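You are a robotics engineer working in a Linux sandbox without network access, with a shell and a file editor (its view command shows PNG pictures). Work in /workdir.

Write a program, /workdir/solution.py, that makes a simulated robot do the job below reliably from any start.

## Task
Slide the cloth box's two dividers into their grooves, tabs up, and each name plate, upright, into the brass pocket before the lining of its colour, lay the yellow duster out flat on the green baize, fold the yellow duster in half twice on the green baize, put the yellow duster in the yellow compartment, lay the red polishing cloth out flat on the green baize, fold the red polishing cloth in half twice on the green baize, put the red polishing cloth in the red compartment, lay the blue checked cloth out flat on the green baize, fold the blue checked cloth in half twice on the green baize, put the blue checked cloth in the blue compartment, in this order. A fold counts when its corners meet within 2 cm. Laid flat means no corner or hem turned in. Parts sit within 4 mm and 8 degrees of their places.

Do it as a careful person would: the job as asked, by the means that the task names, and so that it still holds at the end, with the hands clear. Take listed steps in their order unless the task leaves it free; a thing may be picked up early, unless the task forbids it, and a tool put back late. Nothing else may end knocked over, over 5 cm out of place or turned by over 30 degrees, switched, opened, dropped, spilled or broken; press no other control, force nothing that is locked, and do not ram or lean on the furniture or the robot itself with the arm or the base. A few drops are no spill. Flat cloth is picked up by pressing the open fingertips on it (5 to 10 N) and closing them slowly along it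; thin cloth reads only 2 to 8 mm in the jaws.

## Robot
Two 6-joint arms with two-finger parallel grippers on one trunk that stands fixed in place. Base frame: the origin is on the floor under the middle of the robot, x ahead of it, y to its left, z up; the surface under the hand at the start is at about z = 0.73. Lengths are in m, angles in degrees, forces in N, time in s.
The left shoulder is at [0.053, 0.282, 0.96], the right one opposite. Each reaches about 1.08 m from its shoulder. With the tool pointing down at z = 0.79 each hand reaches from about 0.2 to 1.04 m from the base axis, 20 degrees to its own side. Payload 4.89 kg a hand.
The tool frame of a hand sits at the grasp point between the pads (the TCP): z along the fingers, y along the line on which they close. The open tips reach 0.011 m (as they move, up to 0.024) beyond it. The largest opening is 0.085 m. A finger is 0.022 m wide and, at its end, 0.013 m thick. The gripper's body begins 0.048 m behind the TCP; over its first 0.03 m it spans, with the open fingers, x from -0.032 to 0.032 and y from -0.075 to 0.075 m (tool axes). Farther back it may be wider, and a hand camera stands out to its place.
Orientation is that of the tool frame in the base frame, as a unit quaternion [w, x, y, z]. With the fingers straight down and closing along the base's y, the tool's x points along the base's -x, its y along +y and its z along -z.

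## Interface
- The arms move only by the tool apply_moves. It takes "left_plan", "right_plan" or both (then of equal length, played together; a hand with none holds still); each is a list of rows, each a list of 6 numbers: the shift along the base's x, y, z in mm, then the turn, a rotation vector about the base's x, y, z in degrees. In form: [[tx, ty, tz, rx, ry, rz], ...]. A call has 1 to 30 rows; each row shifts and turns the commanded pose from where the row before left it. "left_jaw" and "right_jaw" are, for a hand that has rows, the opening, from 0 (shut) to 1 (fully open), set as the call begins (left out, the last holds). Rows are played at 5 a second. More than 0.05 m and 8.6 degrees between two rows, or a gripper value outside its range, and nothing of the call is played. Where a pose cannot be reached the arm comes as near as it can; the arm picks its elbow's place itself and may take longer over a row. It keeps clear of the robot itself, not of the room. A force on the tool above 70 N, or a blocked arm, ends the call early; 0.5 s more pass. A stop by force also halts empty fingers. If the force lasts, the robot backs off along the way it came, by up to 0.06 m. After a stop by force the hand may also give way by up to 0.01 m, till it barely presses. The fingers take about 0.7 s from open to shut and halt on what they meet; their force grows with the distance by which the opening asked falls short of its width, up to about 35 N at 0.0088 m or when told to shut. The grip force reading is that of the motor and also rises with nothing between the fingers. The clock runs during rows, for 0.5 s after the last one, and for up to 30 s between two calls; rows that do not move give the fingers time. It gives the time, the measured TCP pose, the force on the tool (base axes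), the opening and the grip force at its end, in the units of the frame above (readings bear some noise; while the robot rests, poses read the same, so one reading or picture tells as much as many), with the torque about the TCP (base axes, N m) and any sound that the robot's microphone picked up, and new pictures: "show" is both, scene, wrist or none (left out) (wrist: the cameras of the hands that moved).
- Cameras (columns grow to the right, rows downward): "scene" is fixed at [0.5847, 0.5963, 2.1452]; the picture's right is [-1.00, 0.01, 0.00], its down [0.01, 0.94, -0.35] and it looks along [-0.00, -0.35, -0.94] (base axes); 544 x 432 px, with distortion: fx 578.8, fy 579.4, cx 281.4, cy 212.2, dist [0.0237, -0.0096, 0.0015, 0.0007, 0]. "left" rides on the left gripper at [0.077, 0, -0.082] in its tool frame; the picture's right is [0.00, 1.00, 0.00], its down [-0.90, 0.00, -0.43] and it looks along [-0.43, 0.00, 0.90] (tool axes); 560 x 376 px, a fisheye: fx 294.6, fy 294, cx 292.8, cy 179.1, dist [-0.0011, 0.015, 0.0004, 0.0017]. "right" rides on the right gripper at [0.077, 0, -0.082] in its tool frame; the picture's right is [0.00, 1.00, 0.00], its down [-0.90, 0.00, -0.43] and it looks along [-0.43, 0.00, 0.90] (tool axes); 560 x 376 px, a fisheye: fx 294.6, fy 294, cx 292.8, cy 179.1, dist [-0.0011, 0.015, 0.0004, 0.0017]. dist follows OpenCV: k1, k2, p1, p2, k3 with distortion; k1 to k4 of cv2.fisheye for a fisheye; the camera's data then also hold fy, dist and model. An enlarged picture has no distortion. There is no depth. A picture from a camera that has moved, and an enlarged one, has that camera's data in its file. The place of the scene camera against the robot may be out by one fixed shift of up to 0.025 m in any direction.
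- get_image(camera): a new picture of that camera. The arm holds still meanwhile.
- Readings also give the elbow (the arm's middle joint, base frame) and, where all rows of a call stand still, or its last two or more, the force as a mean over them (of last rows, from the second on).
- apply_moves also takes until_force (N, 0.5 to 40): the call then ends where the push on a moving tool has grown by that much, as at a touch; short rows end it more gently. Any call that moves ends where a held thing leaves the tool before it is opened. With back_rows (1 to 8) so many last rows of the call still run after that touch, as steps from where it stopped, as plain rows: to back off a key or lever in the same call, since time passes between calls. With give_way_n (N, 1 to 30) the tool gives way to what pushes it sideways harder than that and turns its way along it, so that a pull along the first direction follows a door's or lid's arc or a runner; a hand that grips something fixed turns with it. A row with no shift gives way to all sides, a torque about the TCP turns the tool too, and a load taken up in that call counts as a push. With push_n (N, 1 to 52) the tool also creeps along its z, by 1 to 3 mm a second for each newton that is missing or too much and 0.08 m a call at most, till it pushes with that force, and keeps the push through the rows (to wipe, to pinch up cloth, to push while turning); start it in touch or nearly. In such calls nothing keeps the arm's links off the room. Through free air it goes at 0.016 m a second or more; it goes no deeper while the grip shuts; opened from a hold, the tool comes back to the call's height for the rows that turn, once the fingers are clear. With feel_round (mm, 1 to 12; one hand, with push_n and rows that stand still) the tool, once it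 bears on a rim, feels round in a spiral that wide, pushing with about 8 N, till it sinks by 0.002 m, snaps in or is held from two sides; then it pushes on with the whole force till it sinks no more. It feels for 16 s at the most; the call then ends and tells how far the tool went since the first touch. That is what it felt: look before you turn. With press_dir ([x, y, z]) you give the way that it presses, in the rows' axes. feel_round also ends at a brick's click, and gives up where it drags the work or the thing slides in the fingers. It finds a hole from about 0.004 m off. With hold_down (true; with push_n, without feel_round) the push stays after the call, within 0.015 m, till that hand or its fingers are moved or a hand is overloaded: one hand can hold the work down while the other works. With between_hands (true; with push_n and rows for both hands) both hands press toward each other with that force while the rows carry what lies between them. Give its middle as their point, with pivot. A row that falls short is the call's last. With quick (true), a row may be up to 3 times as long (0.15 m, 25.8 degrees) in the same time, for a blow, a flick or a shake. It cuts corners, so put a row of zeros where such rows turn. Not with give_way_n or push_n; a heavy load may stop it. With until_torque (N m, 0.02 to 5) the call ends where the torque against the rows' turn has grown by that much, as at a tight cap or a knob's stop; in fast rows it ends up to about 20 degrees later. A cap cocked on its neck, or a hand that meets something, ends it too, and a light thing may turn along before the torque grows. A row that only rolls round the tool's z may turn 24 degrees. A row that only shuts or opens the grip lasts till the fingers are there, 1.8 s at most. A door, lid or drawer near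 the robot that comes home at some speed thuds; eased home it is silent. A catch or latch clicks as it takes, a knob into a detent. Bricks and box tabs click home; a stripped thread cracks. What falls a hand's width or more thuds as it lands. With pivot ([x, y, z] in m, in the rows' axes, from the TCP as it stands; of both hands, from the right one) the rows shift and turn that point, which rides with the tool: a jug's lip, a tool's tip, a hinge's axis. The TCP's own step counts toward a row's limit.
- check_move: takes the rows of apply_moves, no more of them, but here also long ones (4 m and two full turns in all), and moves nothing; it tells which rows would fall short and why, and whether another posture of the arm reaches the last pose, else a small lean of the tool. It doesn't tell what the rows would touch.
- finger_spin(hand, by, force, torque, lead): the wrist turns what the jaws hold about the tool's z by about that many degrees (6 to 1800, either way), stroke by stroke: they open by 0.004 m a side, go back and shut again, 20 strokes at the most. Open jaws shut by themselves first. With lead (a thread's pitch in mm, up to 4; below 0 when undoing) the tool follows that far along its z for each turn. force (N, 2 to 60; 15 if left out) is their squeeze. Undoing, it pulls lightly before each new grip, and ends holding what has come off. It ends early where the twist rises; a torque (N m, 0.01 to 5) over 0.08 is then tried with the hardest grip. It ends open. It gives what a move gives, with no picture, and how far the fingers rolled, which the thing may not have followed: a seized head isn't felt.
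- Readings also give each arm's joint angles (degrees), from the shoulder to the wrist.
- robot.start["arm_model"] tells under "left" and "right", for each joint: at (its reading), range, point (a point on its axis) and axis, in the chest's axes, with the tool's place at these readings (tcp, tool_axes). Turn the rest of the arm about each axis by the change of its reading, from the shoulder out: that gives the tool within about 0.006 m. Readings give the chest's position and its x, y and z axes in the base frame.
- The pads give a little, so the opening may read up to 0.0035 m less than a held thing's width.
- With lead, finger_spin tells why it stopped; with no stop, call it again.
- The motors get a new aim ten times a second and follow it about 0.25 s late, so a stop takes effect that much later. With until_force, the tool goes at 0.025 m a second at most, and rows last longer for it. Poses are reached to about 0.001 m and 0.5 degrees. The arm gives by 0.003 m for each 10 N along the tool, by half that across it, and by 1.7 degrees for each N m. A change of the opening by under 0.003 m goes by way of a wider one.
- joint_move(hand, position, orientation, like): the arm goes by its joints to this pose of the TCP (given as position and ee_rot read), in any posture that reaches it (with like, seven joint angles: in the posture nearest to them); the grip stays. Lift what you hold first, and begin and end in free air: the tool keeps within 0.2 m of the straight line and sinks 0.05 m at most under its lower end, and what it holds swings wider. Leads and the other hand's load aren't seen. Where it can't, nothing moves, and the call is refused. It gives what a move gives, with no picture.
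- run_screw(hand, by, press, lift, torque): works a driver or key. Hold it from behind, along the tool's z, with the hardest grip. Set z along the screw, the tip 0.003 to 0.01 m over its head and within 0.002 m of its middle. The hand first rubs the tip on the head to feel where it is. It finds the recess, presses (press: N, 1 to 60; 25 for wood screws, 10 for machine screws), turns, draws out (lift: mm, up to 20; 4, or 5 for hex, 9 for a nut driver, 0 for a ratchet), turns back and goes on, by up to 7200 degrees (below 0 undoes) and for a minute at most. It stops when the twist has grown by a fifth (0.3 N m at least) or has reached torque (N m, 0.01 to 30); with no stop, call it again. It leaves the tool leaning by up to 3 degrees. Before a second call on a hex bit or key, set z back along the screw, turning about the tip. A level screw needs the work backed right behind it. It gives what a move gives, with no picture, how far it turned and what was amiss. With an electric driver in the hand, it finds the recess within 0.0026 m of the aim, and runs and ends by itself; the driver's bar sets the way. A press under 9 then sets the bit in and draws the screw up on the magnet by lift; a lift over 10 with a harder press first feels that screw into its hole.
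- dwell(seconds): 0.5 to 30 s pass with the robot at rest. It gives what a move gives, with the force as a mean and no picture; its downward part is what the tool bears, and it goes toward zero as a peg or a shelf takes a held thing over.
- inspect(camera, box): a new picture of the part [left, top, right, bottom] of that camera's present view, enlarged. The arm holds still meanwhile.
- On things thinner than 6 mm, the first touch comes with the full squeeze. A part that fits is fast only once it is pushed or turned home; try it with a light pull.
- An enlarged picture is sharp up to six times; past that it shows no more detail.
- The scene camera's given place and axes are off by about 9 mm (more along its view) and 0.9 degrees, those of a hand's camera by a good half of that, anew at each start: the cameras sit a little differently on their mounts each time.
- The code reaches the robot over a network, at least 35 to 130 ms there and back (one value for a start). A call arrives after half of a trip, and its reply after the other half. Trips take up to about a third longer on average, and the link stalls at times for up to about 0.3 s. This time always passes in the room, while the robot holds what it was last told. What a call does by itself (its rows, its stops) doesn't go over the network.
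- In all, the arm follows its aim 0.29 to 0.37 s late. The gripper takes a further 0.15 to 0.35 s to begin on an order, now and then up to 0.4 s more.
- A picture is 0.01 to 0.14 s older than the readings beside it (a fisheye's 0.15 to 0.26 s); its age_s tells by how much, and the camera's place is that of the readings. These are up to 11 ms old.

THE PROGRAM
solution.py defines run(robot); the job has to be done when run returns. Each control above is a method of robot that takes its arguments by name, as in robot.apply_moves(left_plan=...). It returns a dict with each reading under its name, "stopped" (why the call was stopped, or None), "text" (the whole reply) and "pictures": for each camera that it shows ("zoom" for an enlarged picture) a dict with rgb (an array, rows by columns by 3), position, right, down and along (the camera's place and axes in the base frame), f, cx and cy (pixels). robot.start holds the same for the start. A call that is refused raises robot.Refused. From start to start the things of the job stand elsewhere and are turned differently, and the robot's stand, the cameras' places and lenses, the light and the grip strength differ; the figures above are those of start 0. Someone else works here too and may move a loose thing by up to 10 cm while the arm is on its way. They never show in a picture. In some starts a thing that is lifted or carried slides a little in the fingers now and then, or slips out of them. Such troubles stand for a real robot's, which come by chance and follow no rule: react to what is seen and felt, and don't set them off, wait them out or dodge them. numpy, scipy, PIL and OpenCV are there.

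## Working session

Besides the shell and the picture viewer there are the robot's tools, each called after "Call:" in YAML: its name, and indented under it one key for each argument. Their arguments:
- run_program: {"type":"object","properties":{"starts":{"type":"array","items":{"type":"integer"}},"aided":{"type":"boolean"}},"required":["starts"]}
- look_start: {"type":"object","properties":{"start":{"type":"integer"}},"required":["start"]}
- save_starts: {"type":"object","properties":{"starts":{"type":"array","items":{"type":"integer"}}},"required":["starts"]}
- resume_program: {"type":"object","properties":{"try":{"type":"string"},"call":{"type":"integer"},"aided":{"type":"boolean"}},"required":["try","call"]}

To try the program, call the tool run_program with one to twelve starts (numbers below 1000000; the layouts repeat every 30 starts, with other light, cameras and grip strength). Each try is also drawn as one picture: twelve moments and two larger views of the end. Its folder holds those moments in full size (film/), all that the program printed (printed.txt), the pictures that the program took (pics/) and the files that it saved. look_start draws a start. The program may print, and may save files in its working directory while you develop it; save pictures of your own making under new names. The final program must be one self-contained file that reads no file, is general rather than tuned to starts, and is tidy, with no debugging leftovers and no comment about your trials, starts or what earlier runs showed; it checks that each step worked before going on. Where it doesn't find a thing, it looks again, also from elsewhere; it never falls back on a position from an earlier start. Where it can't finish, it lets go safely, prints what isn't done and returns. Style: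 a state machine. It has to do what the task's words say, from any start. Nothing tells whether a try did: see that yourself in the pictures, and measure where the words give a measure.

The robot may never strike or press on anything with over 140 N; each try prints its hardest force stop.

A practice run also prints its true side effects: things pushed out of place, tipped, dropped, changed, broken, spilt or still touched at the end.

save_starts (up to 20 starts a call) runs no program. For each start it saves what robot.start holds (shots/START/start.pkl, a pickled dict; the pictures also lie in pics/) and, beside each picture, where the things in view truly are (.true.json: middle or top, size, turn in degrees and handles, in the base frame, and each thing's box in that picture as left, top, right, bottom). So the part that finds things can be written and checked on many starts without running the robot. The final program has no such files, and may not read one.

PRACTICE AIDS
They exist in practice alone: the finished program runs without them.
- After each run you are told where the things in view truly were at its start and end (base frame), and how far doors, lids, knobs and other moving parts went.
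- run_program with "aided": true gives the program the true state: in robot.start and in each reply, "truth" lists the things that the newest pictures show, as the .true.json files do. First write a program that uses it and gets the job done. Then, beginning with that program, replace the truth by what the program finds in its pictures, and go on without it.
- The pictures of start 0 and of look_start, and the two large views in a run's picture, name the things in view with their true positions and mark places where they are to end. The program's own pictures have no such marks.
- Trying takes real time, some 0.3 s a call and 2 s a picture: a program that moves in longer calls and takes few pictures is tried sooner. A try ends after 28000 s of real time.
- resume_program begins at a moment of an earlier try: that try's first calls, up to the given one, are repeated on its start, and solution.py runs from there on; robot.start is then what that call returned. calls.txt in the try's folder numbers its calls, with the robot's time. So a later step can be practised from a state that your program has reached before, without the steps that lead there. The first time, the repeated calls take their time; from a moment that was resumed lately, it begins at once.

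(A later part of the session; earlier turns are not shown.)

```bash
cd /workdir && cat src/d_things.py
```

```text
# ---------------------------------------------------------------- the box, the blocks and the parts

COLOURS = ("yellow", "red", "blue")
LININGS = {"red": -0.176, "yellow": 0.0, "blue": 0.176}
WORDS = {"yellow": "DUST", "red": "ROUGE", "blue": "HANDS"}
RIM = 0.05
FLOOR = 0.006


def solid(x, y, half_x, half_y, height):
    return Pose([x, y, height / 2]), np.array([half_x, half_y, height / 2])


def ring(half_x, half_y, z, middle=(0.0, 0.0), spacing=0.02):
    """Points round a rectangle."""
    return np.vstack([np.linspace(a, b, int(np.linalg.norm(b - a) / spacing) + 1, endpoint=False)
                      for a, b in sides(rectangle(half_x, half_y, z, middle))])


def any_of(*colours):
    return lambda rgb: np.any([coloured(rgb, colour) for colour in colours], axis=0)


def none_of(*colours):
    return lambda rgb: ~any_of(*colours)(rgb)


def bounding(colour):
    """An edge test for the outline of something of one colour."""
    return lambda a, b: coloured(a, colour) & ~coloured(b, colour)


class Holder:
    """A loose thing that stands on the table and holds parts."""

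    name, marks, edges, solids = "", (), (), ()

    def __init__(self, body, table):
        self.body, self.table = body, table
        self.place = None
        self.parts = {}

    def put(self, place):
        self.place = place
        self.body.obstacles[self.name] = [(place * pose, half) for pose, half in self.solids]
        for part, seat in self.parts.items():
            self.body.obstacles[part.name] = [(place * seat * pose, half) for pose, half in part.solids]

    def give(self, part):
        del self.parts[part]
        del self.body.obstacles[part.name]

    def fit(self, views):
        """Refine its place from these views; tells whether they show it there."""
        fit = fit_edges(views, self.edges, lambda n: self.place.nudged([n[0], n[1], 0, 0, 0, n[2]]),
                        [6, 6, 3], (0.008, 0.003, 0.001))
        ways = np.array([unit(edge.b - edge.a) for edge in self.edges])
        good = (min(fit.found @ np.abs(ways[:, :2])) > 10 and fit.found.sum() > 0.3 * fit.expected.sum()
                and agreement(views, self.marks, fit.place) > 0.5)
        dbg("fit", self.name, good, fit.numbers, fit.found @ np.abs(ways[:, :2]), round(fit.found.sum() / max(fit.expected.sum(), 1), 2), round(agreement(views, self.marks, fit.place), 2), off_truth(self.name, fit.place))  #DBG
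        if good:
            self.put(fit.place)
        return good

    def spot(self, views):
        """Search the table for it in these views, trying the likeliest places in turn; tells whether it was found."""
        low, high = self.table.bounds
        own, tried = [self.name] + [part.name for part in self.parts], []

        def free(plan):
            return np.all([self.table.free(plan, 0.025, own)]
                          + [np.linalg.norm(plan.points - place.p, axis=-1) > 0.06 for place in tried], axis=0)

        while len(tried) < 3:
            place, share = search(views, self.marks, low + 0.03, high - 0.03, self.table.level, free)
            dbg("search", self.name, round(share, 2), place.p, place.yaw, off_truth(self.name, place))  #DBG
            if share < 0.5:
                break
            tried.append(place)
            self.put(place)
            if self.fit(views):
                return True
        if tried:
            self.put(tried[0])
        return False

    def locate(self, hand=None):
        """Look at it from near; if it is not there, search the table and look again."""
        for ahead in (0.0, 0.15, -0.06, None):
            if self.place:
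                views = self.table.close_views(self.place.p + 0.02 * UP, *self.viewing, hand)
                if self.fit(views):
                    return views
            if ahead is not None:
                self.spot(self.table.overview(ahead))
        raise Trouble(f"the {self.name} was not found")

    def confirm(self, hand):
        """Refine its place from where a hand stands, or else locate it anew; tells whether the hand stayed."""
        if self.fit([self.body.look(hand)]):
            return True
        self.locate(hand)
        return False


class Box(Holder):
    """The cloth box: x runs from its red to its blue end, and the pockets are on its -y side."""

    name = "cloth box"
    viewing = (0.29, 0.2)
    marks = [(any_of(colour), ring(0.064, 0.068, FLOOR, (x, 0), 0.03)) for colour, x in LININGS.items()] + [
        (any_of("pale", *COLOURS), np.vstack([ring(0.04, 0.04, FLOOR, (x, 0), 0.06) for x in LININGS.values()])),
        (any_of("mahogany"), ring(0.265, 0.0915, RIM, spacing=0.04))]
    edges = silhouette(0.269, 0.0955, 0, RIM, between("mahogany", "pale")) + [
        Edge(a, b, between("pale", colour)) for colour, x in LININGS.items()
        for a, b in sides(rectangle(0.0535, 0.0573, FLOOR, (x, 0)))]
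    solids = [solid(0, 0, 0.269, 0.0955, FLOOR)] + [
        *(solid(0, y, 0.269, 0.004, RIM) for y in (-0.0915, 0.0915)),
        *(solid(x, 0, 0.004, 0.0955, RIM) for x in (-0.265, 0.265)),
        *(solid(x, -0.1025, 0.0435, 0.007, 0.026) for x in LININGS.values())]
    grooves = [Pose.flat(x, 0, FLOOR, 90) for x in (-0.088, 0.088)]
    pockets = {colour: Pose([x, -0.1025, 0.007]) for colour, x in LININGS.items()}

    def compartment(self, colour):
        return self.place * Pose([LININGS[colour], 0, FLOOR])

    def lining(self, colour, plan):
        """The cells of a plan that lie on a compartment's floor but not on the label there."""
        floor, label = (plan.region(self.compartment(colour)(rectangle(*half))) for half in ((0.09, 0.09), (0.048, 0.052)))
        return floor & ~label


class Block(Holder):
    """An oak block with slots along its x, in which parts stand at first."""

    viewing = (0.28, 0.14)

    def __init__(self, body, table, name, half, slots):
        super().__init__(body, table)
        self.name, self.slots = name, slots
        self.marks = [(any_of("oak"), ring(*np.array(half) - 0.006, 0.02)),
                      (none_of("oak"), ring(*np.array(half) + 0.01, 0.015))]
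        self.edges = silhouette(*half, 0, 0.02, bounding("oak"))
        self.solids = [solid(0, 0, *half, 0.02)]


class PlateBlock(Block):
    def __init__(self, body, table):
        super().__init__(body, table, "plate block", (0.045, 0.07), [Pose([0, y, 0.004]) for y in (-0.048, 0, 0.048)])
        self.marks += [(any_of("oak", *COLOURS), np.vstack([slot(ring(0.03, 0, 0.04)) for slot in self.slots]))]

    def stock(self, views, parts):
        """Work out in which slots these plates stand."""
        shares = {part: [part.shown(views, self.place * slot) for slot in self.slots] for part in parts}
        dbg("stock", {p.name: np.round(v, 2) for p, v in shares.items()})  #DBG
        self.parts = {part: self.slots[np.argmax(found)] for part, found in shares.items() if max(found) > 0.5}
        self.put(self.place)


class SlottedBlock(Block):
    def __init__(self, body, table):
        super().__init__(body, table, "slotted block", (0.1, 0.04), [Pose([0, y, 0.005]) for y in (-0.022, 0.022)])

    def stock(self, views, parts):
        self.parts = self.parts or dict(zip(parts, self.slots))
        self.put(self.place)


class Part:
    """A flat part; its origin is the middle of its foot, x runs along it and y through it."""

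    def __init__(self, name, colour, length, thickness, heights, entry, drop, play, spans, word=None):
        """heights are those of its ends and of its middle.

        entry is the depth of its seat, drop how much of that it may slide down by itself, and
        play how much longer the seat is. spans are the places where fingers can take it by two
        opposite edges, as (x, z, the axis across, width), and word is what is written on it.
        """
        self.name, self.colour, self.entry, self.drop, self.play = name, colour, entry, drop, play
        self.length, self.thickness, self.height, self.spans, self.word = length, thickness, heights[1], spans, word
        self.middle = np.array([0, 0, self.height / 2])
        self.edges = silhouette(length / 2, thickness / 2 - 0.0006, 0, heights[0], between(colour, "green"))
        self.solids = [solid(0, 0, length / 2, thickness / 2, heights[0]), solid(0, 0, 0.035, thickness / 2, heights[1])]
        self.corners = np.vstack([rectangle(length / 2, thickness / 2, z) for z in (0, self.height)])
        self.top = np.array([(x, 0, self.height - z) for x in np.linspace(-0.024, 0.024, 13) for z in (0.003, 0.006, 0.009)])
        inner, outer = (ring(length / 2 + more, heights[0] / 2 + more, 0, (0, heights[0] / 2), 0.008)[:, [0, 2, 1]]
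                        for more in (-0.004, 0.004))
        self.marks = [(any_of(colour), inner), (none_of(colour), outer[outer[:, 2] < heights[0]])]
        self.face = np.vstack([np.array(list(product(np.linspace(-1, 1, 9) * (length / 2 - 0.002), [0],
                                                     np.linspace(0.002, heights[0] - 0.002, 6)))), self.top[::4]])
        self.around = outer[(outer[:, 2] < heights[0]) | (np.abs(outer[:, 0]) > 0.04) | (heights[0] == heights[1])]

    def shown(self, views, place):
        """How well the views show its top at a place, where it may lean a little."""
        return max(agreement(views, [(any_of(self.colour), self.top)], place.nudged([0, 0, 0, lean, 0, 0]))
                   for lean in range(-6, 7, 2))


def divider(name):
    return Part(name, "oak", 0.174, 0.006, (0.044, 0.066), RIM - FLOOR, 0.0, 0.001,
                [(-0.064, 0.022, 2, 0.044), (0.064, 0.022, 2, 0.044), (0, 0.033, 2, 0.066)])


def plate(colour):
    return Part(colour + " name plate", colour, 0.07, 0.004, (0.064, 0.064), 0.019, 0.01, 0.002,
                [(0, 0.036, 0, 0.07), (0, 0.032, 2, 0.064)], WORDS[colour])


# ---------------------------------------------------------------- fitting a part

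HALF_TURN = Pose.flat(0, 0, 0, 180)
CARRY = 0.1
SHOW = 0.05
# Heights over a grasp, each with how much wider than the part the fingers are on their way down to it.
NARROWING = ((0.015, 0.028), (0.0, 0.009))

Grasp = namedtuple("Grasp", "hand tool width seat")


class Fitter:
    """Takes one part from where it stands, and slides it into its seat in the box."""

    def __init__(self, body, table, box, part):
        self.body, self.table, self.box, self.part = body, table, box, part
        self.grasp = self.tool = None
        self.rng = np.random.default_rng(0)

    @property
    def hand(self):
        return self.grasp.hand

    def holds(self):
        """Ways to hold the part by its top, as (cost, the tool's pose in the part's frame, width), the best first."""
        part, found = self.part, []
        for yaw, lean, depth in product((0, 180, 90, -90), range(-48, 49, 6), (0.032, 0.028, 0.022)):
            width = part.length if yaw % 180 else part.thickness
            r = pointing(yaw, lean, yaw)
            if width < WIDEST - 0.01:
                tips = at(r[:2, 2] * depth * 0.4, part.height - depth)
                found.append((abs(lean) + 40 * bool(yaw % 180) - 500 * depth, tips_at(tips, r, width), width))
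        return sorted(found, key=lambda entry: entry[0])

    def has_room(self, pose, width):
        return all(self.body.room(pose.shifted(lift * UP), min(width + more, WIDEST), [self.part.name]) > 0.0025
                   for lift, more in ((0, 0), *NARROWING))

    def fits_at(self, hand, place, tool, width):
        """Whether a hand can hold the part at a place and over it, and open there."""
        pose = place * tool
        return all(self.body.reaches(hand, pose.shifted(lift * UP)) for lift in (0, CARRY)) and self.has_room(pose, width)

    def ways_to_seat(self, hands, holds, place, seats):
        """The best of these holds that go on from a place into one of these seats, as (cost, grasp)."""
        options = []
        for hand, seat in product(hands, [seat * flip for seat in seats for flip in (Pose([0, 0, 0]), HALF_TURN)]):
            arm, goal = self.body.arms[hand], (self.box.place * seat).shifted(self.part.drop * UP)
            for cost, tool, width in holds(hand):
                if any(cost > best for best, _ in options):
                    break
                if tool.r[2, 2] < -0.6 and self.fits_at(hand, goal, tool, width) and self.showing(hand, tool):
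                    poses = [goal * tool, place * tool]
                    cost += abs(arm.yaw(poses[0]) - arm.yaw(poses[1])) / 20 + sum(
                        abs(arm.yaw(pose) - arm.heading(pose)) / 15 + 2 * hypot(*pose.p - arm.base) for pose in poses)
                    options.append((cost, Grasp(hand, tool, width, seat)))
        return options

    def choose(self, place, seats, hands=HANDS):
        """The least awkward grasp that serves both where the part stands and in one of these seats; or None."""
        options = self.ways_to_seat(
            hands, lambda hand: (hold for hold in self.holds() if self.fits_at(hand, place, *hold[1:])), place, seats)
        return cheapest(options)

    def showing(self, hand, tool):
        """Poses of both hands in which one holds the part low over the baize, and the other sees its face."""
        other, side = OTHER[hand], SIDE[OTHER[hand]]
        twist = swing_and_twist(tool.r)[1]
        facing = side * np.sign(tool.r[:2, 2] @ toward(twist) + 1e-3)
        yaws = (0, 25, -25) if abs(tool.r[1, 1]) > 0.5 else (55 * facing, 40 * facing, -55 * facing)
        for yaw, aside in product(yaws, (0.05, -0.02, -0.09)):
            place = Pose.flat(*self.table.at(-0.02, aside * side, SHOW), yaw - twist)
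            r = pointing(0, 25, -90 * side)
            eye = place([0, 0, 0.03]) + [-0.06, 0.23 * side, 0.18]
            poses = {hand: place * tool, other: Pose(eye - r @ CAMERA, r)}
            if all(self.body.reaches(*entry) for entry in poses.items()) and self.body.clearance(poses) > 0.015:
                return poses
        return None

    def is_held(self):
        return bool(self.grasp) and self.body.loaded(self.hand) and abs(self.body.opening(self.hand) - self.grasp.width) < 0.004

    def close_on(self, pose, stages):
        """Lower the open fingers to a pose round the part, and shut them."""
        body, hand = self.body, self.hand
        for lift, more in stages:
            body.follow({hand: [pose.shifted(lift * UP)]}, step=0.005, jaws={hand: self.grasp.width + more}, until_force=5)
            if body.pose(hand).p[2] > pose.p[2] + lift + 0.005:
                raise Trouble(f"the hand met something on its way down to the {self.part.name}")
        body.stay([hand], 1, jaw=0)
        self.tool = self.grasp.tool
        if not self.is_held():
            raise Trouble(f"the {self.part.name} was not caught")

    def take(self, holder, seats):
        """Draw the part out of a holder, with a grasp that suits one of these seats."""
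        body, slot = self.body, holder.parts[self.part]
        self.grasp = self.choose(holder.place * slot, seats)
        if not self.grasp:
            raise Trouble(f"no hand can take the {self.part.name} to its place")
        hand, tool, width, _ = self.grasp
        dbg("grasp", hand, width, swing_and_twist((holder.place * slot * tool).r), tool.p)  #DBG
        pose = holder.place * slot * tool
        self.table.bring(hand, pose.shifted(CARRY * UP), width + NARROWING[0][1], rest=2)
        stayed = holder.confirm(hand)
        dbg_shot("over")  #DBG
        if np.linalg.norm((holder.place * slot * tool).p - pose.p) > 0.012:
            raise Trouble(f"the {holder.name} has been moved")
        if not stayed:
            self.table.bring(hand, pose.shifted(CARRY * UP), width + NARROWING[0][1])
        body.travel({hand: [pose.shifted(0.045 * UP)]}, step=0.03, rest=1)
        self.close_on(pose, NARROWING)
        holder.give(self.part)
        body.shift({hand: 0.024 * UP}, step=0.008)

    def slipped(self, view, held):
        """The tool's pose, shifted and turned between its pads, with which the view shows the part best."""
        shifts = np.array(list(product(np.arange(-0.01, 0.011, 0.002), [0], np.arange(-0.02, 0.033, 0.002))))
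        options = []
        for angle in range(-30, 31, 2):
            place = held.nudged([0, 0, 0, 0, angle, 0]) * self.grasp.tool.inverse()
            score = sum(test(view.colours(place(points) + shifts[:, None] @ held.r.T)).mean(axis=1)
                        for test, points in self.part.marks) - np.abs(shifts).sum(axis=1) - abs(angle) / 1000
            options.append((score.max(), angle, shifts[np.argmax(score)]))
        _, angle, shift = max(options, key=lambda option: option[0])
        return held.nudged([*shift * 1000, 0, angle, 0])

    def gauge(self):
        """Show the part to the other hand's camera, to learn how it sits in the fingers."""
        body, hand, other = self.body, self.hand, OTHER[self.hand]
        poses, inside = self.showing(hand, self.grasp.tool), self.grasp.tool.inverse()
        self.table.make_way(hand, poses[hand])
        body.travel({hand: [self.table.raised(hand, body.pose(hand), 0.18), poses[hand].shifted((CARRY - SHOW + 0.02) * UP), poses[hand]]}, step=0.04)
        self.table.send({other: poses[other]}, jaws={other: WIDEST}, rest=2)
        held = body.pose(hand)
        view = body.zoom(body.look(other), (held * inside)(self.part.corners), 0.035)
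        rough = self.slipped(view, held)
        fit = fit_edges([view], self.part.edges, lambda n: rough.nudged([n[0], 0, n[1], 0, n[2], 0]) * inside,
                        [5, 5, 5], (0.005, 0.0015))
        dbg("gauge", (held.inverse() * rough).p, (held.inverse() * fit.place * self.grasp.tool).p, turn_between(held.r, (fit.place * self.grasp.tool).r), fit.found[fit.expected > 0], fit.expected[fit.expected > 0], off_truth(self.part.name, fit.place))  #DBG
        dbg_shot("gauge")  #DBG
        if fit.found.sum() < 0.3 * fit.expected.sum():
            raise Trouble(f"the {self.part.name} was not made out in the hand")
        self.tool = fit.place.inverse() * held

    def sits_well(self):
        """Whether the part can go into its seat as it sits in the fingers now."""
        return self.fits_at(self.hand, self.over_seat(self.part.drop), self.tool, self.grasp.width)

    def lay_down(self):
        """Put the part down on the baize so that it comes to lie flat."""
        body, hand, inside = self.body, self.hand, self.tool.inverse()
        options = []
        for yaw, lean, azimuth in product((0, 90, -90), (0, 22, 45), (0, 90, -90, 180)):
            pose = Pose([0, 0, 0], pointing(yaw, lean, azimuth))
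            lowest = min((pose * inside)(self.part.corners)[:, 2].min(), pose(hand_points(self.grasp.width))[:, 2].min())
            pose = pose.shifted(self.table.shared_spot() - at((pose * inside)(self.part.middle), lowest))
            if all(body.reaches(hand, pose.shifted(lift * UP)) for lift in (0, CARRY)):
                options.append((abs(yaw) / 900 + lean / 300 - abs((pose * inside).r[2, 1]), pose))
        pose = cheapest(options)
        if not pose:
            raise Trouble(f"the {self.part.name} cannot be laid on the baize")
        self.table.make_way(hand, pose)
        body.travel({hand: [self.table.raised(hand, body.pose(hand), 0.2), pose.shifted(CARRY * UP), pose.shifted(0.02 * UP)]})
        body.follow({hand: [pose.shifted(0.001 * UP)]}, step=0.005, until_force=3)
        body.stay([hand], 1, jaw=self.grasp.width + 0.012)
        body.shift({hand: -0.06 * pose.r[:, 2]}, step=0.02)

    def over_seat(self, lift):
        return (self.box.place * self.grasp.seat).shifted(lift * UP).nudged(_S.get("six", np.zeros(6)))  #DBG
        return (self.box.place * self.grasp.seat).shifted(lift * UP)

    def lift(self):
        """How high the part's foot is over its seat."""
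        return (self.body.pose(self.hand) * self.tool.inverse()).p[2] - self.over_seat(0).p[2]

    def approach(self):
        """Carry the part over its seat, and make sure that the box is still there."""
        body, hand = self.body, self.hand
        hover = self.over_seat(CARRY) * self.tool
        self.table.make_way(hand, hover)
        body.travel({hand: [Pose(at(body.pose(hand).p, hover.p[2]), body.pose(hand).r), hover]}, step=0.04, rest=2)
        if not self.box.confirm(hand):
            self.table.send({hand: self.over_seat(CARRY) * self.tool})
        dbg_shot("hover")  #DBG

    def lower_to(self, place, force=5.0):
        """Bring the part down to a place; tells whether it met nothing on the way."""
        return self.body.follow({self.hand: [place * self.tool]}, step=0.005, until_force=force)

    def hook_in(self):
        """Put the part's nearer end in first, feel for the seat's end with it, and level it there; tells whether that worked."""
        body, hand, part = self.body, self.hand, self.part
        way = np.array([np.sign(self.over_seat(0).inverse()(body.arms[hand].base)[0]), 0, 0])
        end = way * part.length / 2 + 0.005 * UP

        def tilted(lift, gap=0.004, rise=0.013, aside=0.0):
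            pitch = cross(UP, way) * degrees(rise / part.length)
            return self.over_seat(part.entry + lift) * Pose(way * (part.length / 2 - gap) + [0, aside, 0], turn(pitch)) * Pose(-end)

        body.travel({hand: [tilted(0.03) * self.tool]}, step=0.02)
        for aside in (0.0, 0.0017, -0.0017):
            if all(self.lower_to(tilted(lift, aside=aside), 3) for lift in (0.013, 0.008, 0)[bool(aside):]):
                break
            dbg("missed", aside, self.lift())  #DBG
        else:
            return False
        if body.shift({hand: 0.011 * self.over_seat(0).r @ way}, step=0.0006, until_force=2.5):
            return False
        body.stay([hand], 2)
        touch = self.over_seat(0).inverse()((body.pose(hand) * self.tool.inverse())(end))
        dbg("wall", (touch - end) @ way, touch[1:], body.force(hand))  #DBG
        self.tool = self.tool.shifted(way * ((touch - end) @ way - 0.35 * part.play) + [0, aside / 2, 0])
        return body.follow({hand: [tilted(0, 0, 0) * self.tool]}, swing=2.0, until_force=6)

    def insert(self):
        """Lower the part into its seat; tells whether it went in."""
        body, hand, part = self.body, self.hand, self.part
        lowest = next((lift for lift in np.arange(-0.003, part.drop, 0.001)
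                       if self.has_room(self.over_seat(lift) * self.tool, self.grasp.width)), part.drop)
        hooked = self.hook_in()
        if hooked:
            self.lower_to(self.over_seat(lowest), 8)
        dbg("inserted", part.name, hooked, lowest, self.lift(), (body.pose(hand) * self.tool.inverse()).p - self.over_seat(0).p)  #DBG
        return hooked and self.is_held() and self.lift() < 0.012

    def press_home(self):
        """Let go of the part, and press on its top; gives how much too high that is."""
        body, hand = self.body, self.hand
        top = tips_at(self.over_seat(0)([0, 0, self.part.height]), (self.over_seat(0) * self.tool).r, 0)
        top = top.shifted(at(top.r[:, 0], 0) * np.clip(top.r[2, 0] * 0.04, -0.008, 0.008))
        if self.is_held():
            body.stay([hand], 1, jaw=self.grasp.width + NARROWING[1][1])
            body.shift({hand: 0.05 * UP}, step=0.025)
        else:
            self.table.bring(hand, top.shifted(0.06 * UP), 0.0)
        body.travel({hand: [top.shifted(0.03 * UP)]}, jaws={hand: 0}, rest=2)
        body.shift({hand: -0.036 * UP}, step=0.004, until_force=6)
        height = body.pose(hand).p[2] - top.p[2]
        dbg("pressed", self.part.name, height, body.force(hand))  #DBG
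        body.shift({hand: 0.04 * UP})
        return height
```

```bash
cd /workdir && cat src/dd_stray.py src/z_job.py
```

```text
# ---------------------------------------------------------------- a part that has got away

def lettering(word, size):
    """A word as a picture of this width and height."""
    ink = cv2.putText(np.zeros((120, 420), np.uint8), word, (20, 90), cv2.FONT_HERSHEY_SIMPLEX, 3, 255, 14)
    left, top, width, height = cv2.boundingRect(ink)
    return cv2.resize(ink[top:top + height, left:left + width], size, interpolation=cv2.INTER_AREA).astype(np.float32)


class Finder:
    """Finds a part however it has come to lie. A guess is the place of its middle and a rotation vector."""

    def __init__(self, body, table, box, part):
        self.body, self.table, self.box, self.part = body, table, box, part
        self.rng = np.random.default_rng(0)
        self.clues = []

    def evidence(self, view):
        """For each pixel, how much it speaks for the part: most where its colour has come up since the job began."""
        table, colour = self.table, self.part.colour
        first = min(table.first_views, key=lambda first: np.linalg.norm(first.pose.p - view.pose.p))
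        ground = view.on_level(np.indices(view.size).T, table.level + 0.004)
        now, before = (cv2.blur(rgb, (3, 3)) for rgb in (view.rgb, first.colours(ground)))
        own = coloured(view.rgb, colour) & (~coloured(view.rgb, "yellow") | (colour != "oak"))
        own = morph(own, cv2.MORPH_CLOSE, 2 * int(0.003 * view.focal[0] / (view.pose.p[2] - table.level)) + 1)
        new = ~coloured(before, colour)
        if np.linalg.norm(first.pose.p - view.pose.p) < 0.006:
            new |= np.abs(np.log((now + 10) / (before + 10))).max(axis=-1) > 0.2
        new = (morph(new & own, cv2.MORPH_OPEN, 3) & table.supports(ground, -0.05)).astype(np.uint8)
        for name, solids in self.body.obstacles.items():
            for place, half in solids if colour == "oak" and name.endswith(("block", "divider")) else ():
                corners = view.project(place(list(product(*zip(-half - 0.002, half + 0.002)))))
                cv2.fillConvexPoly(new, cv2.convexHull(corners.astype(np.int32)), 0)
        return cv2.GaussianBlur(np.where(own, 0.2 + 0.8 * new, -0.5).astype(np.float32), (0, 0), 1)

    def rate(self, guesses):
        """How well the clues show the part's face, and not the room round it, at each of these guesses."""
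        part, axes = self.part, Rotation.from_rotvec(guesses[:, 3:]).as_matrix()
        points = guesses[:, None, :3] + (np.vstack([part.face, part.around]) - part.middle) @ axes.transpose(0, 2, 1)
        total = 50 * np.minimum(points[:, :len(part.face), 2].min(axis=1) - self.table.level, 0)
        for view, weights in self.clues:
            sight = view.pose.p - guesses[:, :3]
            slant = np.abs(np.sum(sight * axes[:, :, 1], axis=1)) / np.linalg.norm(sight, axis=1)
            face, around = np.split(sample(weights, view.project(points)), [len(part.face)], axis=1)
            total += (slant + 0.1) * (face.mean(axis=1) - 0.7 * np.maximum(around, 0).mean(axis=1))
        return total

    def anneal(self, guesses, spread):
        """Vary the best guesses by less and less; gives the best one."""
        for scale in np.geomspace(spread, 0.0004, 14):
            best = guesses[np.argsort(-self.rate(guesses))[:40]]
            noise = self.rng.normal(size=(1000, 6)) * scale * self.rng.uniform(0.3, 1, (1000, 1)) * np.repeat([1, 25], 3)
            guesses = np.vstack([best, np.repeat(best, 25, axis=0) + noise])
        return guesses[np.argmax(self.rate(guesses))]

    def first_guesses(self):
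        """Guesses along the rays of the telling pixels, half of them lying flat."""
        points = [view.on_level(pixels, self.table.level + self.rng.triangular(0, 0, 0.07, (len(pixels), 1)))
                  for view, weights in self.clues for pixels in [np.argwhere(weights > 0.8)[:, ::-1]]]
        if sum(map(len, points)) < 150:
            return None
        flat = Rotation.from_euler("xz", [(90, yaw) for yaw in self.rng.uniform(0, 360, 4000)], degrees=True)
        return np.hstack([self.rng.choice(np.vstack(points), 8000),
                          np.vstack([flat.as_rotvec(), Rotation.random(4000, self.rng).as_rotvec()])])

    def turned(self, guess, angle):
        """A guess turned in its own plane."""
        return np.r_[guess[:3], (Rotation.from_rotvec(guess[3:]) * Rotation.from_euler("y", angle, degrees=True)).as_rotvec()]

    def place_of(self, guess):
        """The part's pose at a guess; one that is nearly level is taken as level."""
        r = Rotation.from_rotvec(guess[3:]).as_matrix()
        if abs(r[2, 1]) > cos(radians(7)):
            r = turn(np.degrees(cross(r[:, 1], UP)) * np.sign(r[2, 1])) @ r
        return Pose(guess[:3] - r @ self.part.middle, r)

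    def legibility(self, view, guess):
        """How well the part's word reads upright in a view."""
        place = self.place_of(guess)
        facing = np.sign(place.inverse()(view.pose.p)[1])
        z, x = np.mgrid[0.012:-0.012:48j, -0.032:0.032:128j]
        seen = view.colours(place(self.part.middle + facing * np.dstack([-x, 0 * x + self.part.thickness / 2, facing * z])))
        ink = np.linalg.norm(seen - np.median(seen, axis=(0, 1)), axis=-1)
        dbg_image("word", seen)  #DBG
        return max(cv2.matchTemplate(cv2.GaussianBlur(ink, (0, 0), 1.5), cv2.GaussianBlur(lettering(self.part.word, size), (0, 0), 1.5),
                                     cv2.TM_CCOEFF_NORMED).max() for size in product(range(96, 122, 3), range(18, 34, 3)))

    def find(self, ahead):
        """The part's pose, and whether it is certain which edge is its top; None if it is not seen."""
        views = self.table.overview(ahead)
        self.box.fit(views)
        self.clues = [(view, self.evidence(view)) for view in views]
        guesses = self.first_guesses()
        if guesses is None:
            return None
        guess = self.anneal(guesses, 0.012)
        dbg("rough", guess, self.rate(guess[None]))  #DBG
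        if self.rate(guess[None])[0] < 0.15:
            return None
        self.clues += [(view, self.evidence(view)) for view in self.table.close_views(guess[:3], 0.26, 0.16)]
        turns = (0, 90, 180, 270) if self.part.word else (0, 180)
        guesses = [self.anneal(np.tile(self.turned(guess, angle), (40, 1)), 0.007) for angle in turns[:2]]
        guess, certain = guesses[np.argmax(self.rate(np.array(guesses)))], True
        if self.part.word:
            view = self.body.zoom(self.clues[-1][0], self.place_of(guess)(self.part.corners))
            scores = [self.legibility(view, self.turned(guess, angle)) for angle in turns]
            second, best = sorted(scores)[-2:]
            dbg("word", np.array(scores))  #DBG
            certain = best > 0.5 and best - second > 0.06
            if certain:
                guess = self.anneal(np.tile(self.turned(guess, turns[np.argmax(scores)]), (40, 1)), 0.002)
        dbg_found(self, guess)  #DBG
        return (self.place_of(guess), certain) if self.rate(guess[None])[0] > 0.3 else None


class Retriever(Fitter):
    """A fitter that can also pick the part up from where it has fallen."""

    def is_in_seat(self, place):
        """Whether the part, found at a place, has slid into the seat that it was meant for."""
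        if not (self.grasp and self.grasp.seat):
            return False
        off = self.over_seat(0).inverse() * place
        return abs(off.r[1, 1]) > 0.98 and np.all(np.abs(off(self.part.middle) - self.part.middle) < (0.006, 0.005, 0.012))

    def any_holds(self):
        """Ways to hold the part from any side, as (the tool's pose in the part's frame, width)."""
        part, axes = self.part, np.eye(3)
        for (x, z, axis, width), side, sense, lean in product(part.spans, (1, -1), (1, -1), (0, 22, -22, 45, -45)):
            down = turn(axes[axis] * lean) @ axes[1] * -side
            tips = np.array([x, side * (0.011 * abs(sin(radians(lean))) - part.thickness / 2), z])
            yield Pose(tips - tip_reach(width) * down, np.column_stack([cross(sense * axes[axis], down), sense * axes[axis], down])), width
        for angle, sense, depth in product(range(0, 360, 30), (1, -1), (0.022, 0.013)):
            down = turn(axes[1] * angle) @ UP
            rim = min(part.length / 2 / max(abs(down[0]), 1e-9), part.height / 2 / max(abs(down[2]), 1e-9))
            tips = part.middle - down * (rim - depth)
            if np.linalg.norm(part.face - tips, axis=1).min() < 0.012:
                yield Pose(tips - tip_reach(0) * down, np.column_stack([cross(sense * axes[1], down), sense * axes[1], down])), part.thickness

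    def approach_to(self, pose):
        return [pose.shifted(CARRY * UP - 0.03 * pose.r[:, 2]), pose.shifted(-0.03 * pose.r[:, 2]), pose]

    def leeway(self, pose, width):
        """The least gap round a hand that comes in to a pose and shuts there; its fingertips may touch down."""
        stages = [(pose.shifted(0.004 * UP), width), *((mark.shifted(0.001 * UP), width + 0.012) for mark in self.approach_to(pose)[1:])]
        return min(min(self.body.room(mark, opening), mark(hand_points(opening))[:, 2].min() - self.table.level + 0.001)
                   for mark, opening in stages)

    def takeable(self, hand, place, least=0.001):
        """The holds by which a hand can take the part at a place, as (cost, tool, width), the best first."""
        found = []
        for tool, width in self.any_holds():
            pose, arm = place * tool, self.body.arms[hand]
            if pose.r[2, 2] < -0.55 and all(self.body.reaches(hand, mark) for mark in self.approach_to(pose)):
                leeway = self.leeway(pose, width)
                if leeway > least:
                    found.append((30 * pose.r[2, 2] + abs(arm.yaw(pose) - arm.heading(pose)) / 15 + 10 * hypot(*pose.p - arm.base)
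                                  + 100 * abs(tool.p[0]) - 2000 * min(leeway, 0.004) + self.rng.uniform(0, 5), tool, width))
        return sorted(found, key=lambda entry: entry[0])

    def handing_place(self, hand, tool):
        """Where the part passes from this hand to the other, both of them leaning outward."""
        up, through = unit([0, -SIDE[hand], 1]), unit([0, -SIDE[hand], -1]) * np.sign(tool.r[1, 2])
        return Pose(self.table.shared_spot(0.07), np.column_stack([cross(through, up), through, up]))

    def taking_over(self, grasp, seats):
        """The other hand's grasp by which a part that is held by one end can go on to its seat; or None."""
        hand, tool = grasp.hand, grasp.tool
        place = self.handing_place(hand, tool)
        if abs(tool.r[1, 2]) < 0.99 or abs(tool.p[0]) < 0.05 or not self.body.reaches(hand, place * tool):
            return None
        other = self.choose(place, seats, [OTHER[hand]])
        return other if other and self.body.clearance({hand: place * tool, other.hand: place * other.tool}) > -0.002 else None

    def pick_up(self, place, seats):
        """Take the part where it lies, if it can be by a grasp that leads on to one of these seats; tells whether it was taken."""
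        body, part = self.body, self.part
        holds = {hand: self.takeable(hand, place) for hand in HANDS}
        others = [(cost, Grasp(hand, tool, width, None)) for hand in HANDS for cost, tool, width in holds[hand]]
        self.grasp = (cheapest(self.ways_to_seat(HANDS, holds.get, place, seats))
                      or cheapest([option for option in others if self.taking_over(option[1], seats)]) or cheapest(others))
        if not self.grasp:
            return False
        hand, self.tool, width, _ = self.grasp
        dbg("pick", hand, width, bool(self.grasp.seat), self.tool.p, self.tool.r[:, 2], swing_and_twist((place * self.tool).r), len(others))  #DBG
        above, near, pose = self.approach_to(place * self.tool)
        advance = (tip_reach(width) - tip_reach(width + 0.012)) * pose.r[:, 2]
        self.table.bring(hand, above, width + 0.012, rest=1)
        body.travel({hand: [near]}, step=0.03, rest=1)
        if not body.follow({hand: [pose, pose.shifted(advance - 0.002 * UP)]}, step=0.004, until_force=3):
            body.shift({hand: at((pose.p - body.pose(hand).p).clip(-0.003, 0.003), -advance[2])})
        dbg("down", body.pose(hand).p - pose.p, body.force(hand))  #DBG
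        if np.linalg.norm(body.pose(hand).p - pose.p) > 0.012:
            raise Trouble(f"the hand met something on its way down to the {part.name}")
        body.stay([hand], 1, jaw=0)
        body.shift({hand: 0.04 * UP}, step=0.008, until_force=12)
        if not self.is_held():
            raise Trouble(f"the {part.name} was not picked up")
        return True

    def nudge(self, place):
        """Draw the part with a fingertip down from what it leans on, or out to where there is more room."""
        body, part = self.body, self.part
        normal, middle = place.r[:, 1] * np.sign(place.r[2, 1]), place(part.middle)
        shifts = [at(toward(angle) * far, 0) for angle in range(0, 360, 30) for far in (0.02, 0.035, 0.05)]
        holds = [(place * tool, width) for tool, width in self.any_holds() if (place * tool).r[2, 2] < -0.99]
        shift = at(unit(normal[:2]) * 0.04, 0) if not holds else max(shifts, key=lambda shift: sum(
            min(body.room(pose.shifted(shift + 0.02 * UP), width + 0.012), 0.012) for pose, width in holds))
        options = []
        for hand, yaw, aside in product(HANDS, (0, 45, -45, 90, -90), (0, 0.012, 0.022)):
            point = middle + unit(shift - normal * (shift @ normal)) * aside
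            with suppress(Trouble):
                pose = body.stance(hand, point + (tip_reach(0) + 0.003) * UP, yaw)
                if min(body.room(pose.shifted(by), 0) for by in (0.003 * UP, shift + 0.003 * UP, 0.03 * UP)) > 0.002:
                    options.append((abs(yaw) / 90 + 20 * pose.r[2, 2] + 30 * aside + hypot(*pose.p - body.arms[hand].base), (hand, pose)))
        if not options:
            raise Trouble(f"there is no room to get at the {part.name}")
        hand, pose = cheapest(options)
        dbg("nudge", hand, shift)  #DBG
        self.table.bring(hand, pose.shifted(CARRY * UP), 0.0, rest=1)
        body.travel({hand: [pose.shifted(0.03 * UP)]}, step=0.03)
        body.shift({hand: -0.04 * UP}, step=0.005, until_force=3)
        body.drag({hand: shift})

    def hand_over(self, other):
        """Pass the part to the other hand, which takes this grasp of it."""
        body, giver, taker = self.body, self.hand, other.hand
        pose = self.handing_place(giver, self.tool) * self.tool
        self.table.make_way(giver, pose)
        body.travel({giver: [self.table.raised(giver, body.pose(giver), 0.18), pose.shifted(0.07 * UP), pose]}, step=0.04, rest=1)
        goal = body.pose(giver) * self.tool.inverse() * other.tool
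        self.table.send({taker: goal.shifted(-0.07 * goal.r[:, 2])}, {taker: other.width + 0.024}, rest=1)
        body.travel({taker: [goal]}, step=0.005, until_force=4)
        body.stay([taker], 1, jaw=0)
        if not body.loaded(taker):
            raise Trouble(f"the other hand missed the {self.part.name}")
        body.stay([giver], 1, jaw=self.grasp.width + 0.014)
        self.grasp, self.tool = other, other.tool
        body.shift({giver: -0.07 * pose.r[:, 2]}, step=0.02)
# ---------------------------------------------------------------- the job

CLOTHS = {"yellow": "yellow duster", "red": "red polishing cloth", "blue": "blue checked cloth"}
MOST_SETBACKS = 25
MOST_LAYS = 45
MOST_SEARCHES = 20


class State(Enum):
    SURVEY = auto()
    NEXT = auto()
    TAKE = auto()
    GAUGE = auto()
    INSERT = auto()
    PRESS = auto()
    SEARCH = auto()
    PICK_UP = auto()
    HAND_OVER = auto()
    LAY_DOWN = auto()
    FETCH = auto()
    SPREAD = auto()
    FOLD_ONCE = auto()
    FOLD_TWICE = auto()
    STOW = auto()
    RECOVER = auto()
    GIVE_UP = auto()
    LEAVE = auto()
    DONE = auto()


class Job:
    """The state machine: each state has a method of its name, which gives the next state."""

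    def __init__(self, robot):
        self.body = body = Body(robot)
        self.table = table = Table(body)
        self.box = Box(body, table)
        slotted_block, plate_block = SlottedBlock(body, table), PlateBlock(body, table)
        dividers = [divider("first divider"), divider("second divider")]
        plates = [plate(colour) for colour in COLOURS]
        self.holders = [self.box, slotted_block, plate_block]
        self.blocks = {**dict.fromkeys(dividers, slotted_block), **dict.fromkeys(plates, plate_block)}
        self.cloths = [Cloth(name, colour, body, table, self.box) for colour, name in CLOTHS.items()]
        self.to_do = dividers + plates + self.cloths
        self.fitter = self.folder = self.found = None
        self.setbacks = self.searches = 0
        self.astray = self.wedged = False

    @property
    def thing(self):
        return self.to_do[0]

    def run(self):
        state = State.SURVEY
        while state is not State.DONE:
            dbg("STATE", state.name, self.to_do and self.thing.name)  #DBG
            try:
                state = getattr(self, state.name.lower())()
            except (Trouble, self.body.robot.Refused) as trouble:
                state = self.after_trouble(state, trouble)

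    def after_trouble(self, state, trouble):
        print(f"{state.name}: {trouble}")
        dbg("TROUBLE", state.name, trouble)  #DBG
        self.setbacks += 1
        self.astray = isinstance(trouble, Astray) or state in (State.FETCH, State.STOW) or state is State.RECOVER and self.astray
        if state in (State.GIVE_UP, State.LEAVE):
            return State.LEAVE if state is State.GIVE_UP else State.DONE
        return State.RECOVER if self.setbacks <= MOST_SETBACKS else State.GIVE_UP

    def finished(self):
        self.to_do.pop(0)
        self.setbacks = self.searches = 0
        return State.NEXT

    def survey(self):
        self.table.survey()
        views = self.table.first_views = self.table.overview()
        for holder in self.holders:
            holder.spot(views)
        self.box.locate()
        for cloth in self.cloths:
            cloth.spot(views)
        return State.NEXT

    def next(self):
        self.fitter = self.folder = None
        if not self.to_do:
            return State.LEAVE
        if isinstance(self.thing, Cloth):
            return State.FETCH
        self.fitter = Retriever(self.body, self.table, self.box, self.thing)
        return State.TAKE

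    def free_seats(self):
        if self.thing.colour in self.box.pockets:
            return [self.box.pockets[self.thing.colour]]
        return [groove for groove in self.box.grooves
                if all(np.linalg.norm(groove.p - seat.p) > 0.01 for seat in self.box.parts.values())]

    def take(self):
        block = self.blocks[self.thing]
        block.stock(block.locate(), [part for part in self.to_do if self.blocks.get(part) is block])
        if self.thing not in block.parts:
            raise Astray(f"the {self.thing.name} is not in the {block.name}")
        self.fitter.take(block, self.free_seats())
        return State.GAUGE if self.fitter.grasp.width > self.thing.thickness else State.INSERT

    def gauge(self):
        self.fitter.gauge()
        return State.INSERT if self.fitter.sits_well() else State.LAY_DOWN

    def insert(self):
        self.fitter.approach()
        if not self.fitter.insert():
            raise Trouble(f"the {self.thing.name} did not go in")
        return State.PRESS

    def press(self):
        height = self.fitter.press_home()
        self.wedged = height > 0.002
        if abs(height) > 0.002 + 0.002 * (height < 0):
            raise Astray(f"the {self.thing.name} is not home in its seat")
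        self.box.parts[self.thing] = self.fitter.grasp.seat
        self.box.put(self.box.place)
        dbg("SEATED", self.thing.name, height)  #DBG
        return self.finished()

    def search(self):
        self.searches += 1
        if self.searches > MOST_SEARCHES:
            return State.GIVE_UP
        self.found = Finder(self.body, self.table, self.box, self.thing).find((0.0, 0.0, 0.0, 0.15)[self.searches % 4])
        if not self.found:
            return State.TAKE
        if not self.wedged and self.fitter.is_in_seat(self.found[0]):
            return State.PRESS
        return State.PICK_UP

    def pick_up(self):
        place, top_known = self.found
        seats, self.wedged = self.free_seats() if top_known else [], False
        if not self.fitter.pick_up(place, seats):
            self.fitter.nudge(place)
            return State.SEARCH
        return State.GAUGE if self.fitter.grasp.seat else State.HAND_OVER

    def hand_over(self):
        other = self.fitter.taking_over(self.fitter.grasp, self.free_seats())
        if not other:
            return State.LAY_DOWN
        self.fitter.hand_over(other)
        return State.GAUGE

    def lay_down(self):
        self.fitter.lay_down()
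        return State.SEARCH

    def fetch(self):
        cloth = self.thing
        cloth.trail(cloth.catch(cloth.find()))
        return State.SPREAD

    def spread(self):
        cloth = self.thing
        outline, _ = cloth.look()
        if cloth.is_open(outline):
            tips, missing = outline.squared()
            if missing.max() < 0.005:
                dbg_outline("flat", outline, tips, "flat")  #DBG
                dbg("FLAT", cloth.tried)  #DBG
                self.folder = Folder(cloth, outline)
                return State.FOLD_ONCE
            dbg_outline("ear", outline, tips, "ear")  #DBG
            dbg("ear", missing)  #DBG
            if cloth.tried[-2:] != ["corner"] * 2 and cloth.smooth(tips[np.argmax(missing)], missing.max()):
                return State.SPREAD
        if len(cloth.tried) > MOST_LAYS:
            return State.GIVE_UP
        cloth.spread(outline)
        return State.SPREAD

    def matched(self, measure, mend, neat=NEAT):
        """Measure a fold, and mend it while that does good; tells whether its corners meet."""
        gap = measure()
        for good_enough in (neat, MET - 0.003, MET):
            if not good_enough < gap < 0.05:
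                break
            mend()
            gap, before = measure(), gap
            if before < gap <= MET:
                break
        return gap <= MET

    def fold_once(self):
        self.folder.fold_once()
        return State.FOLD_TWICE if self.matched(self.folder.first_gap, self.folder.match_first) else State.SPREAD

    def fold_twice(self):
        self.folder.fold_twice()
        return State.STOW if self.matched(self.folder.second_gap, self.folder.match_second) else State.SPREAD

    def stow(self):
        self.folder.stow()
        if not self.matched(self.folder.stowed_gap, self.folder.match_second, 0.012):
            if _S.get("lenient"): dbg("BADSTOW"); return self.finished()  #DBG
            raise Trouble(f"the {self.thing.name} does not lie well in its compartment")
        return self.finished()

    def recover(self):
        body = self.body
        if not self.box.place:
            return State.SURVEY
        if isinstance(self.thing, Cloth):
            self.thing.put_down()
            return State.FETCH if self.astray else State.SPREAD
        if self.fitter.is_held():
            body.shift({self.fitter.hand: 0.05 * UP}, step=0.01)
            return State.GAUGE if self.fitter.grasp.seat and self.setbacks % 4 else State.LAY_DOWN
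        for hand in HANDS:
            if body.loaded(hand):
                body.stay([hand], 1, jaw=body.opening(hand) + 0.012)
            body.follow({hand: [self.table.raised(hand, body.pose(hand))]}, step=0.02)
        self.table.untangle()
        return State.TAKE if self.thing in self.blocks[self.thing].parts and self.setbacks % 2 else State.SEARCH

    def give_up(self):
        print("Not done:", ", ".join(thing.name for thing in self.to_do))
        return State.LEAVE

    def leave(self):
        self.table.send({hand: self.table.waiting_pose(hand) for hand in HANDS}, {hand: WIDEST for hand in HANDS})
        return State.DONE


def run(robot):
    Job(robot).run()
```

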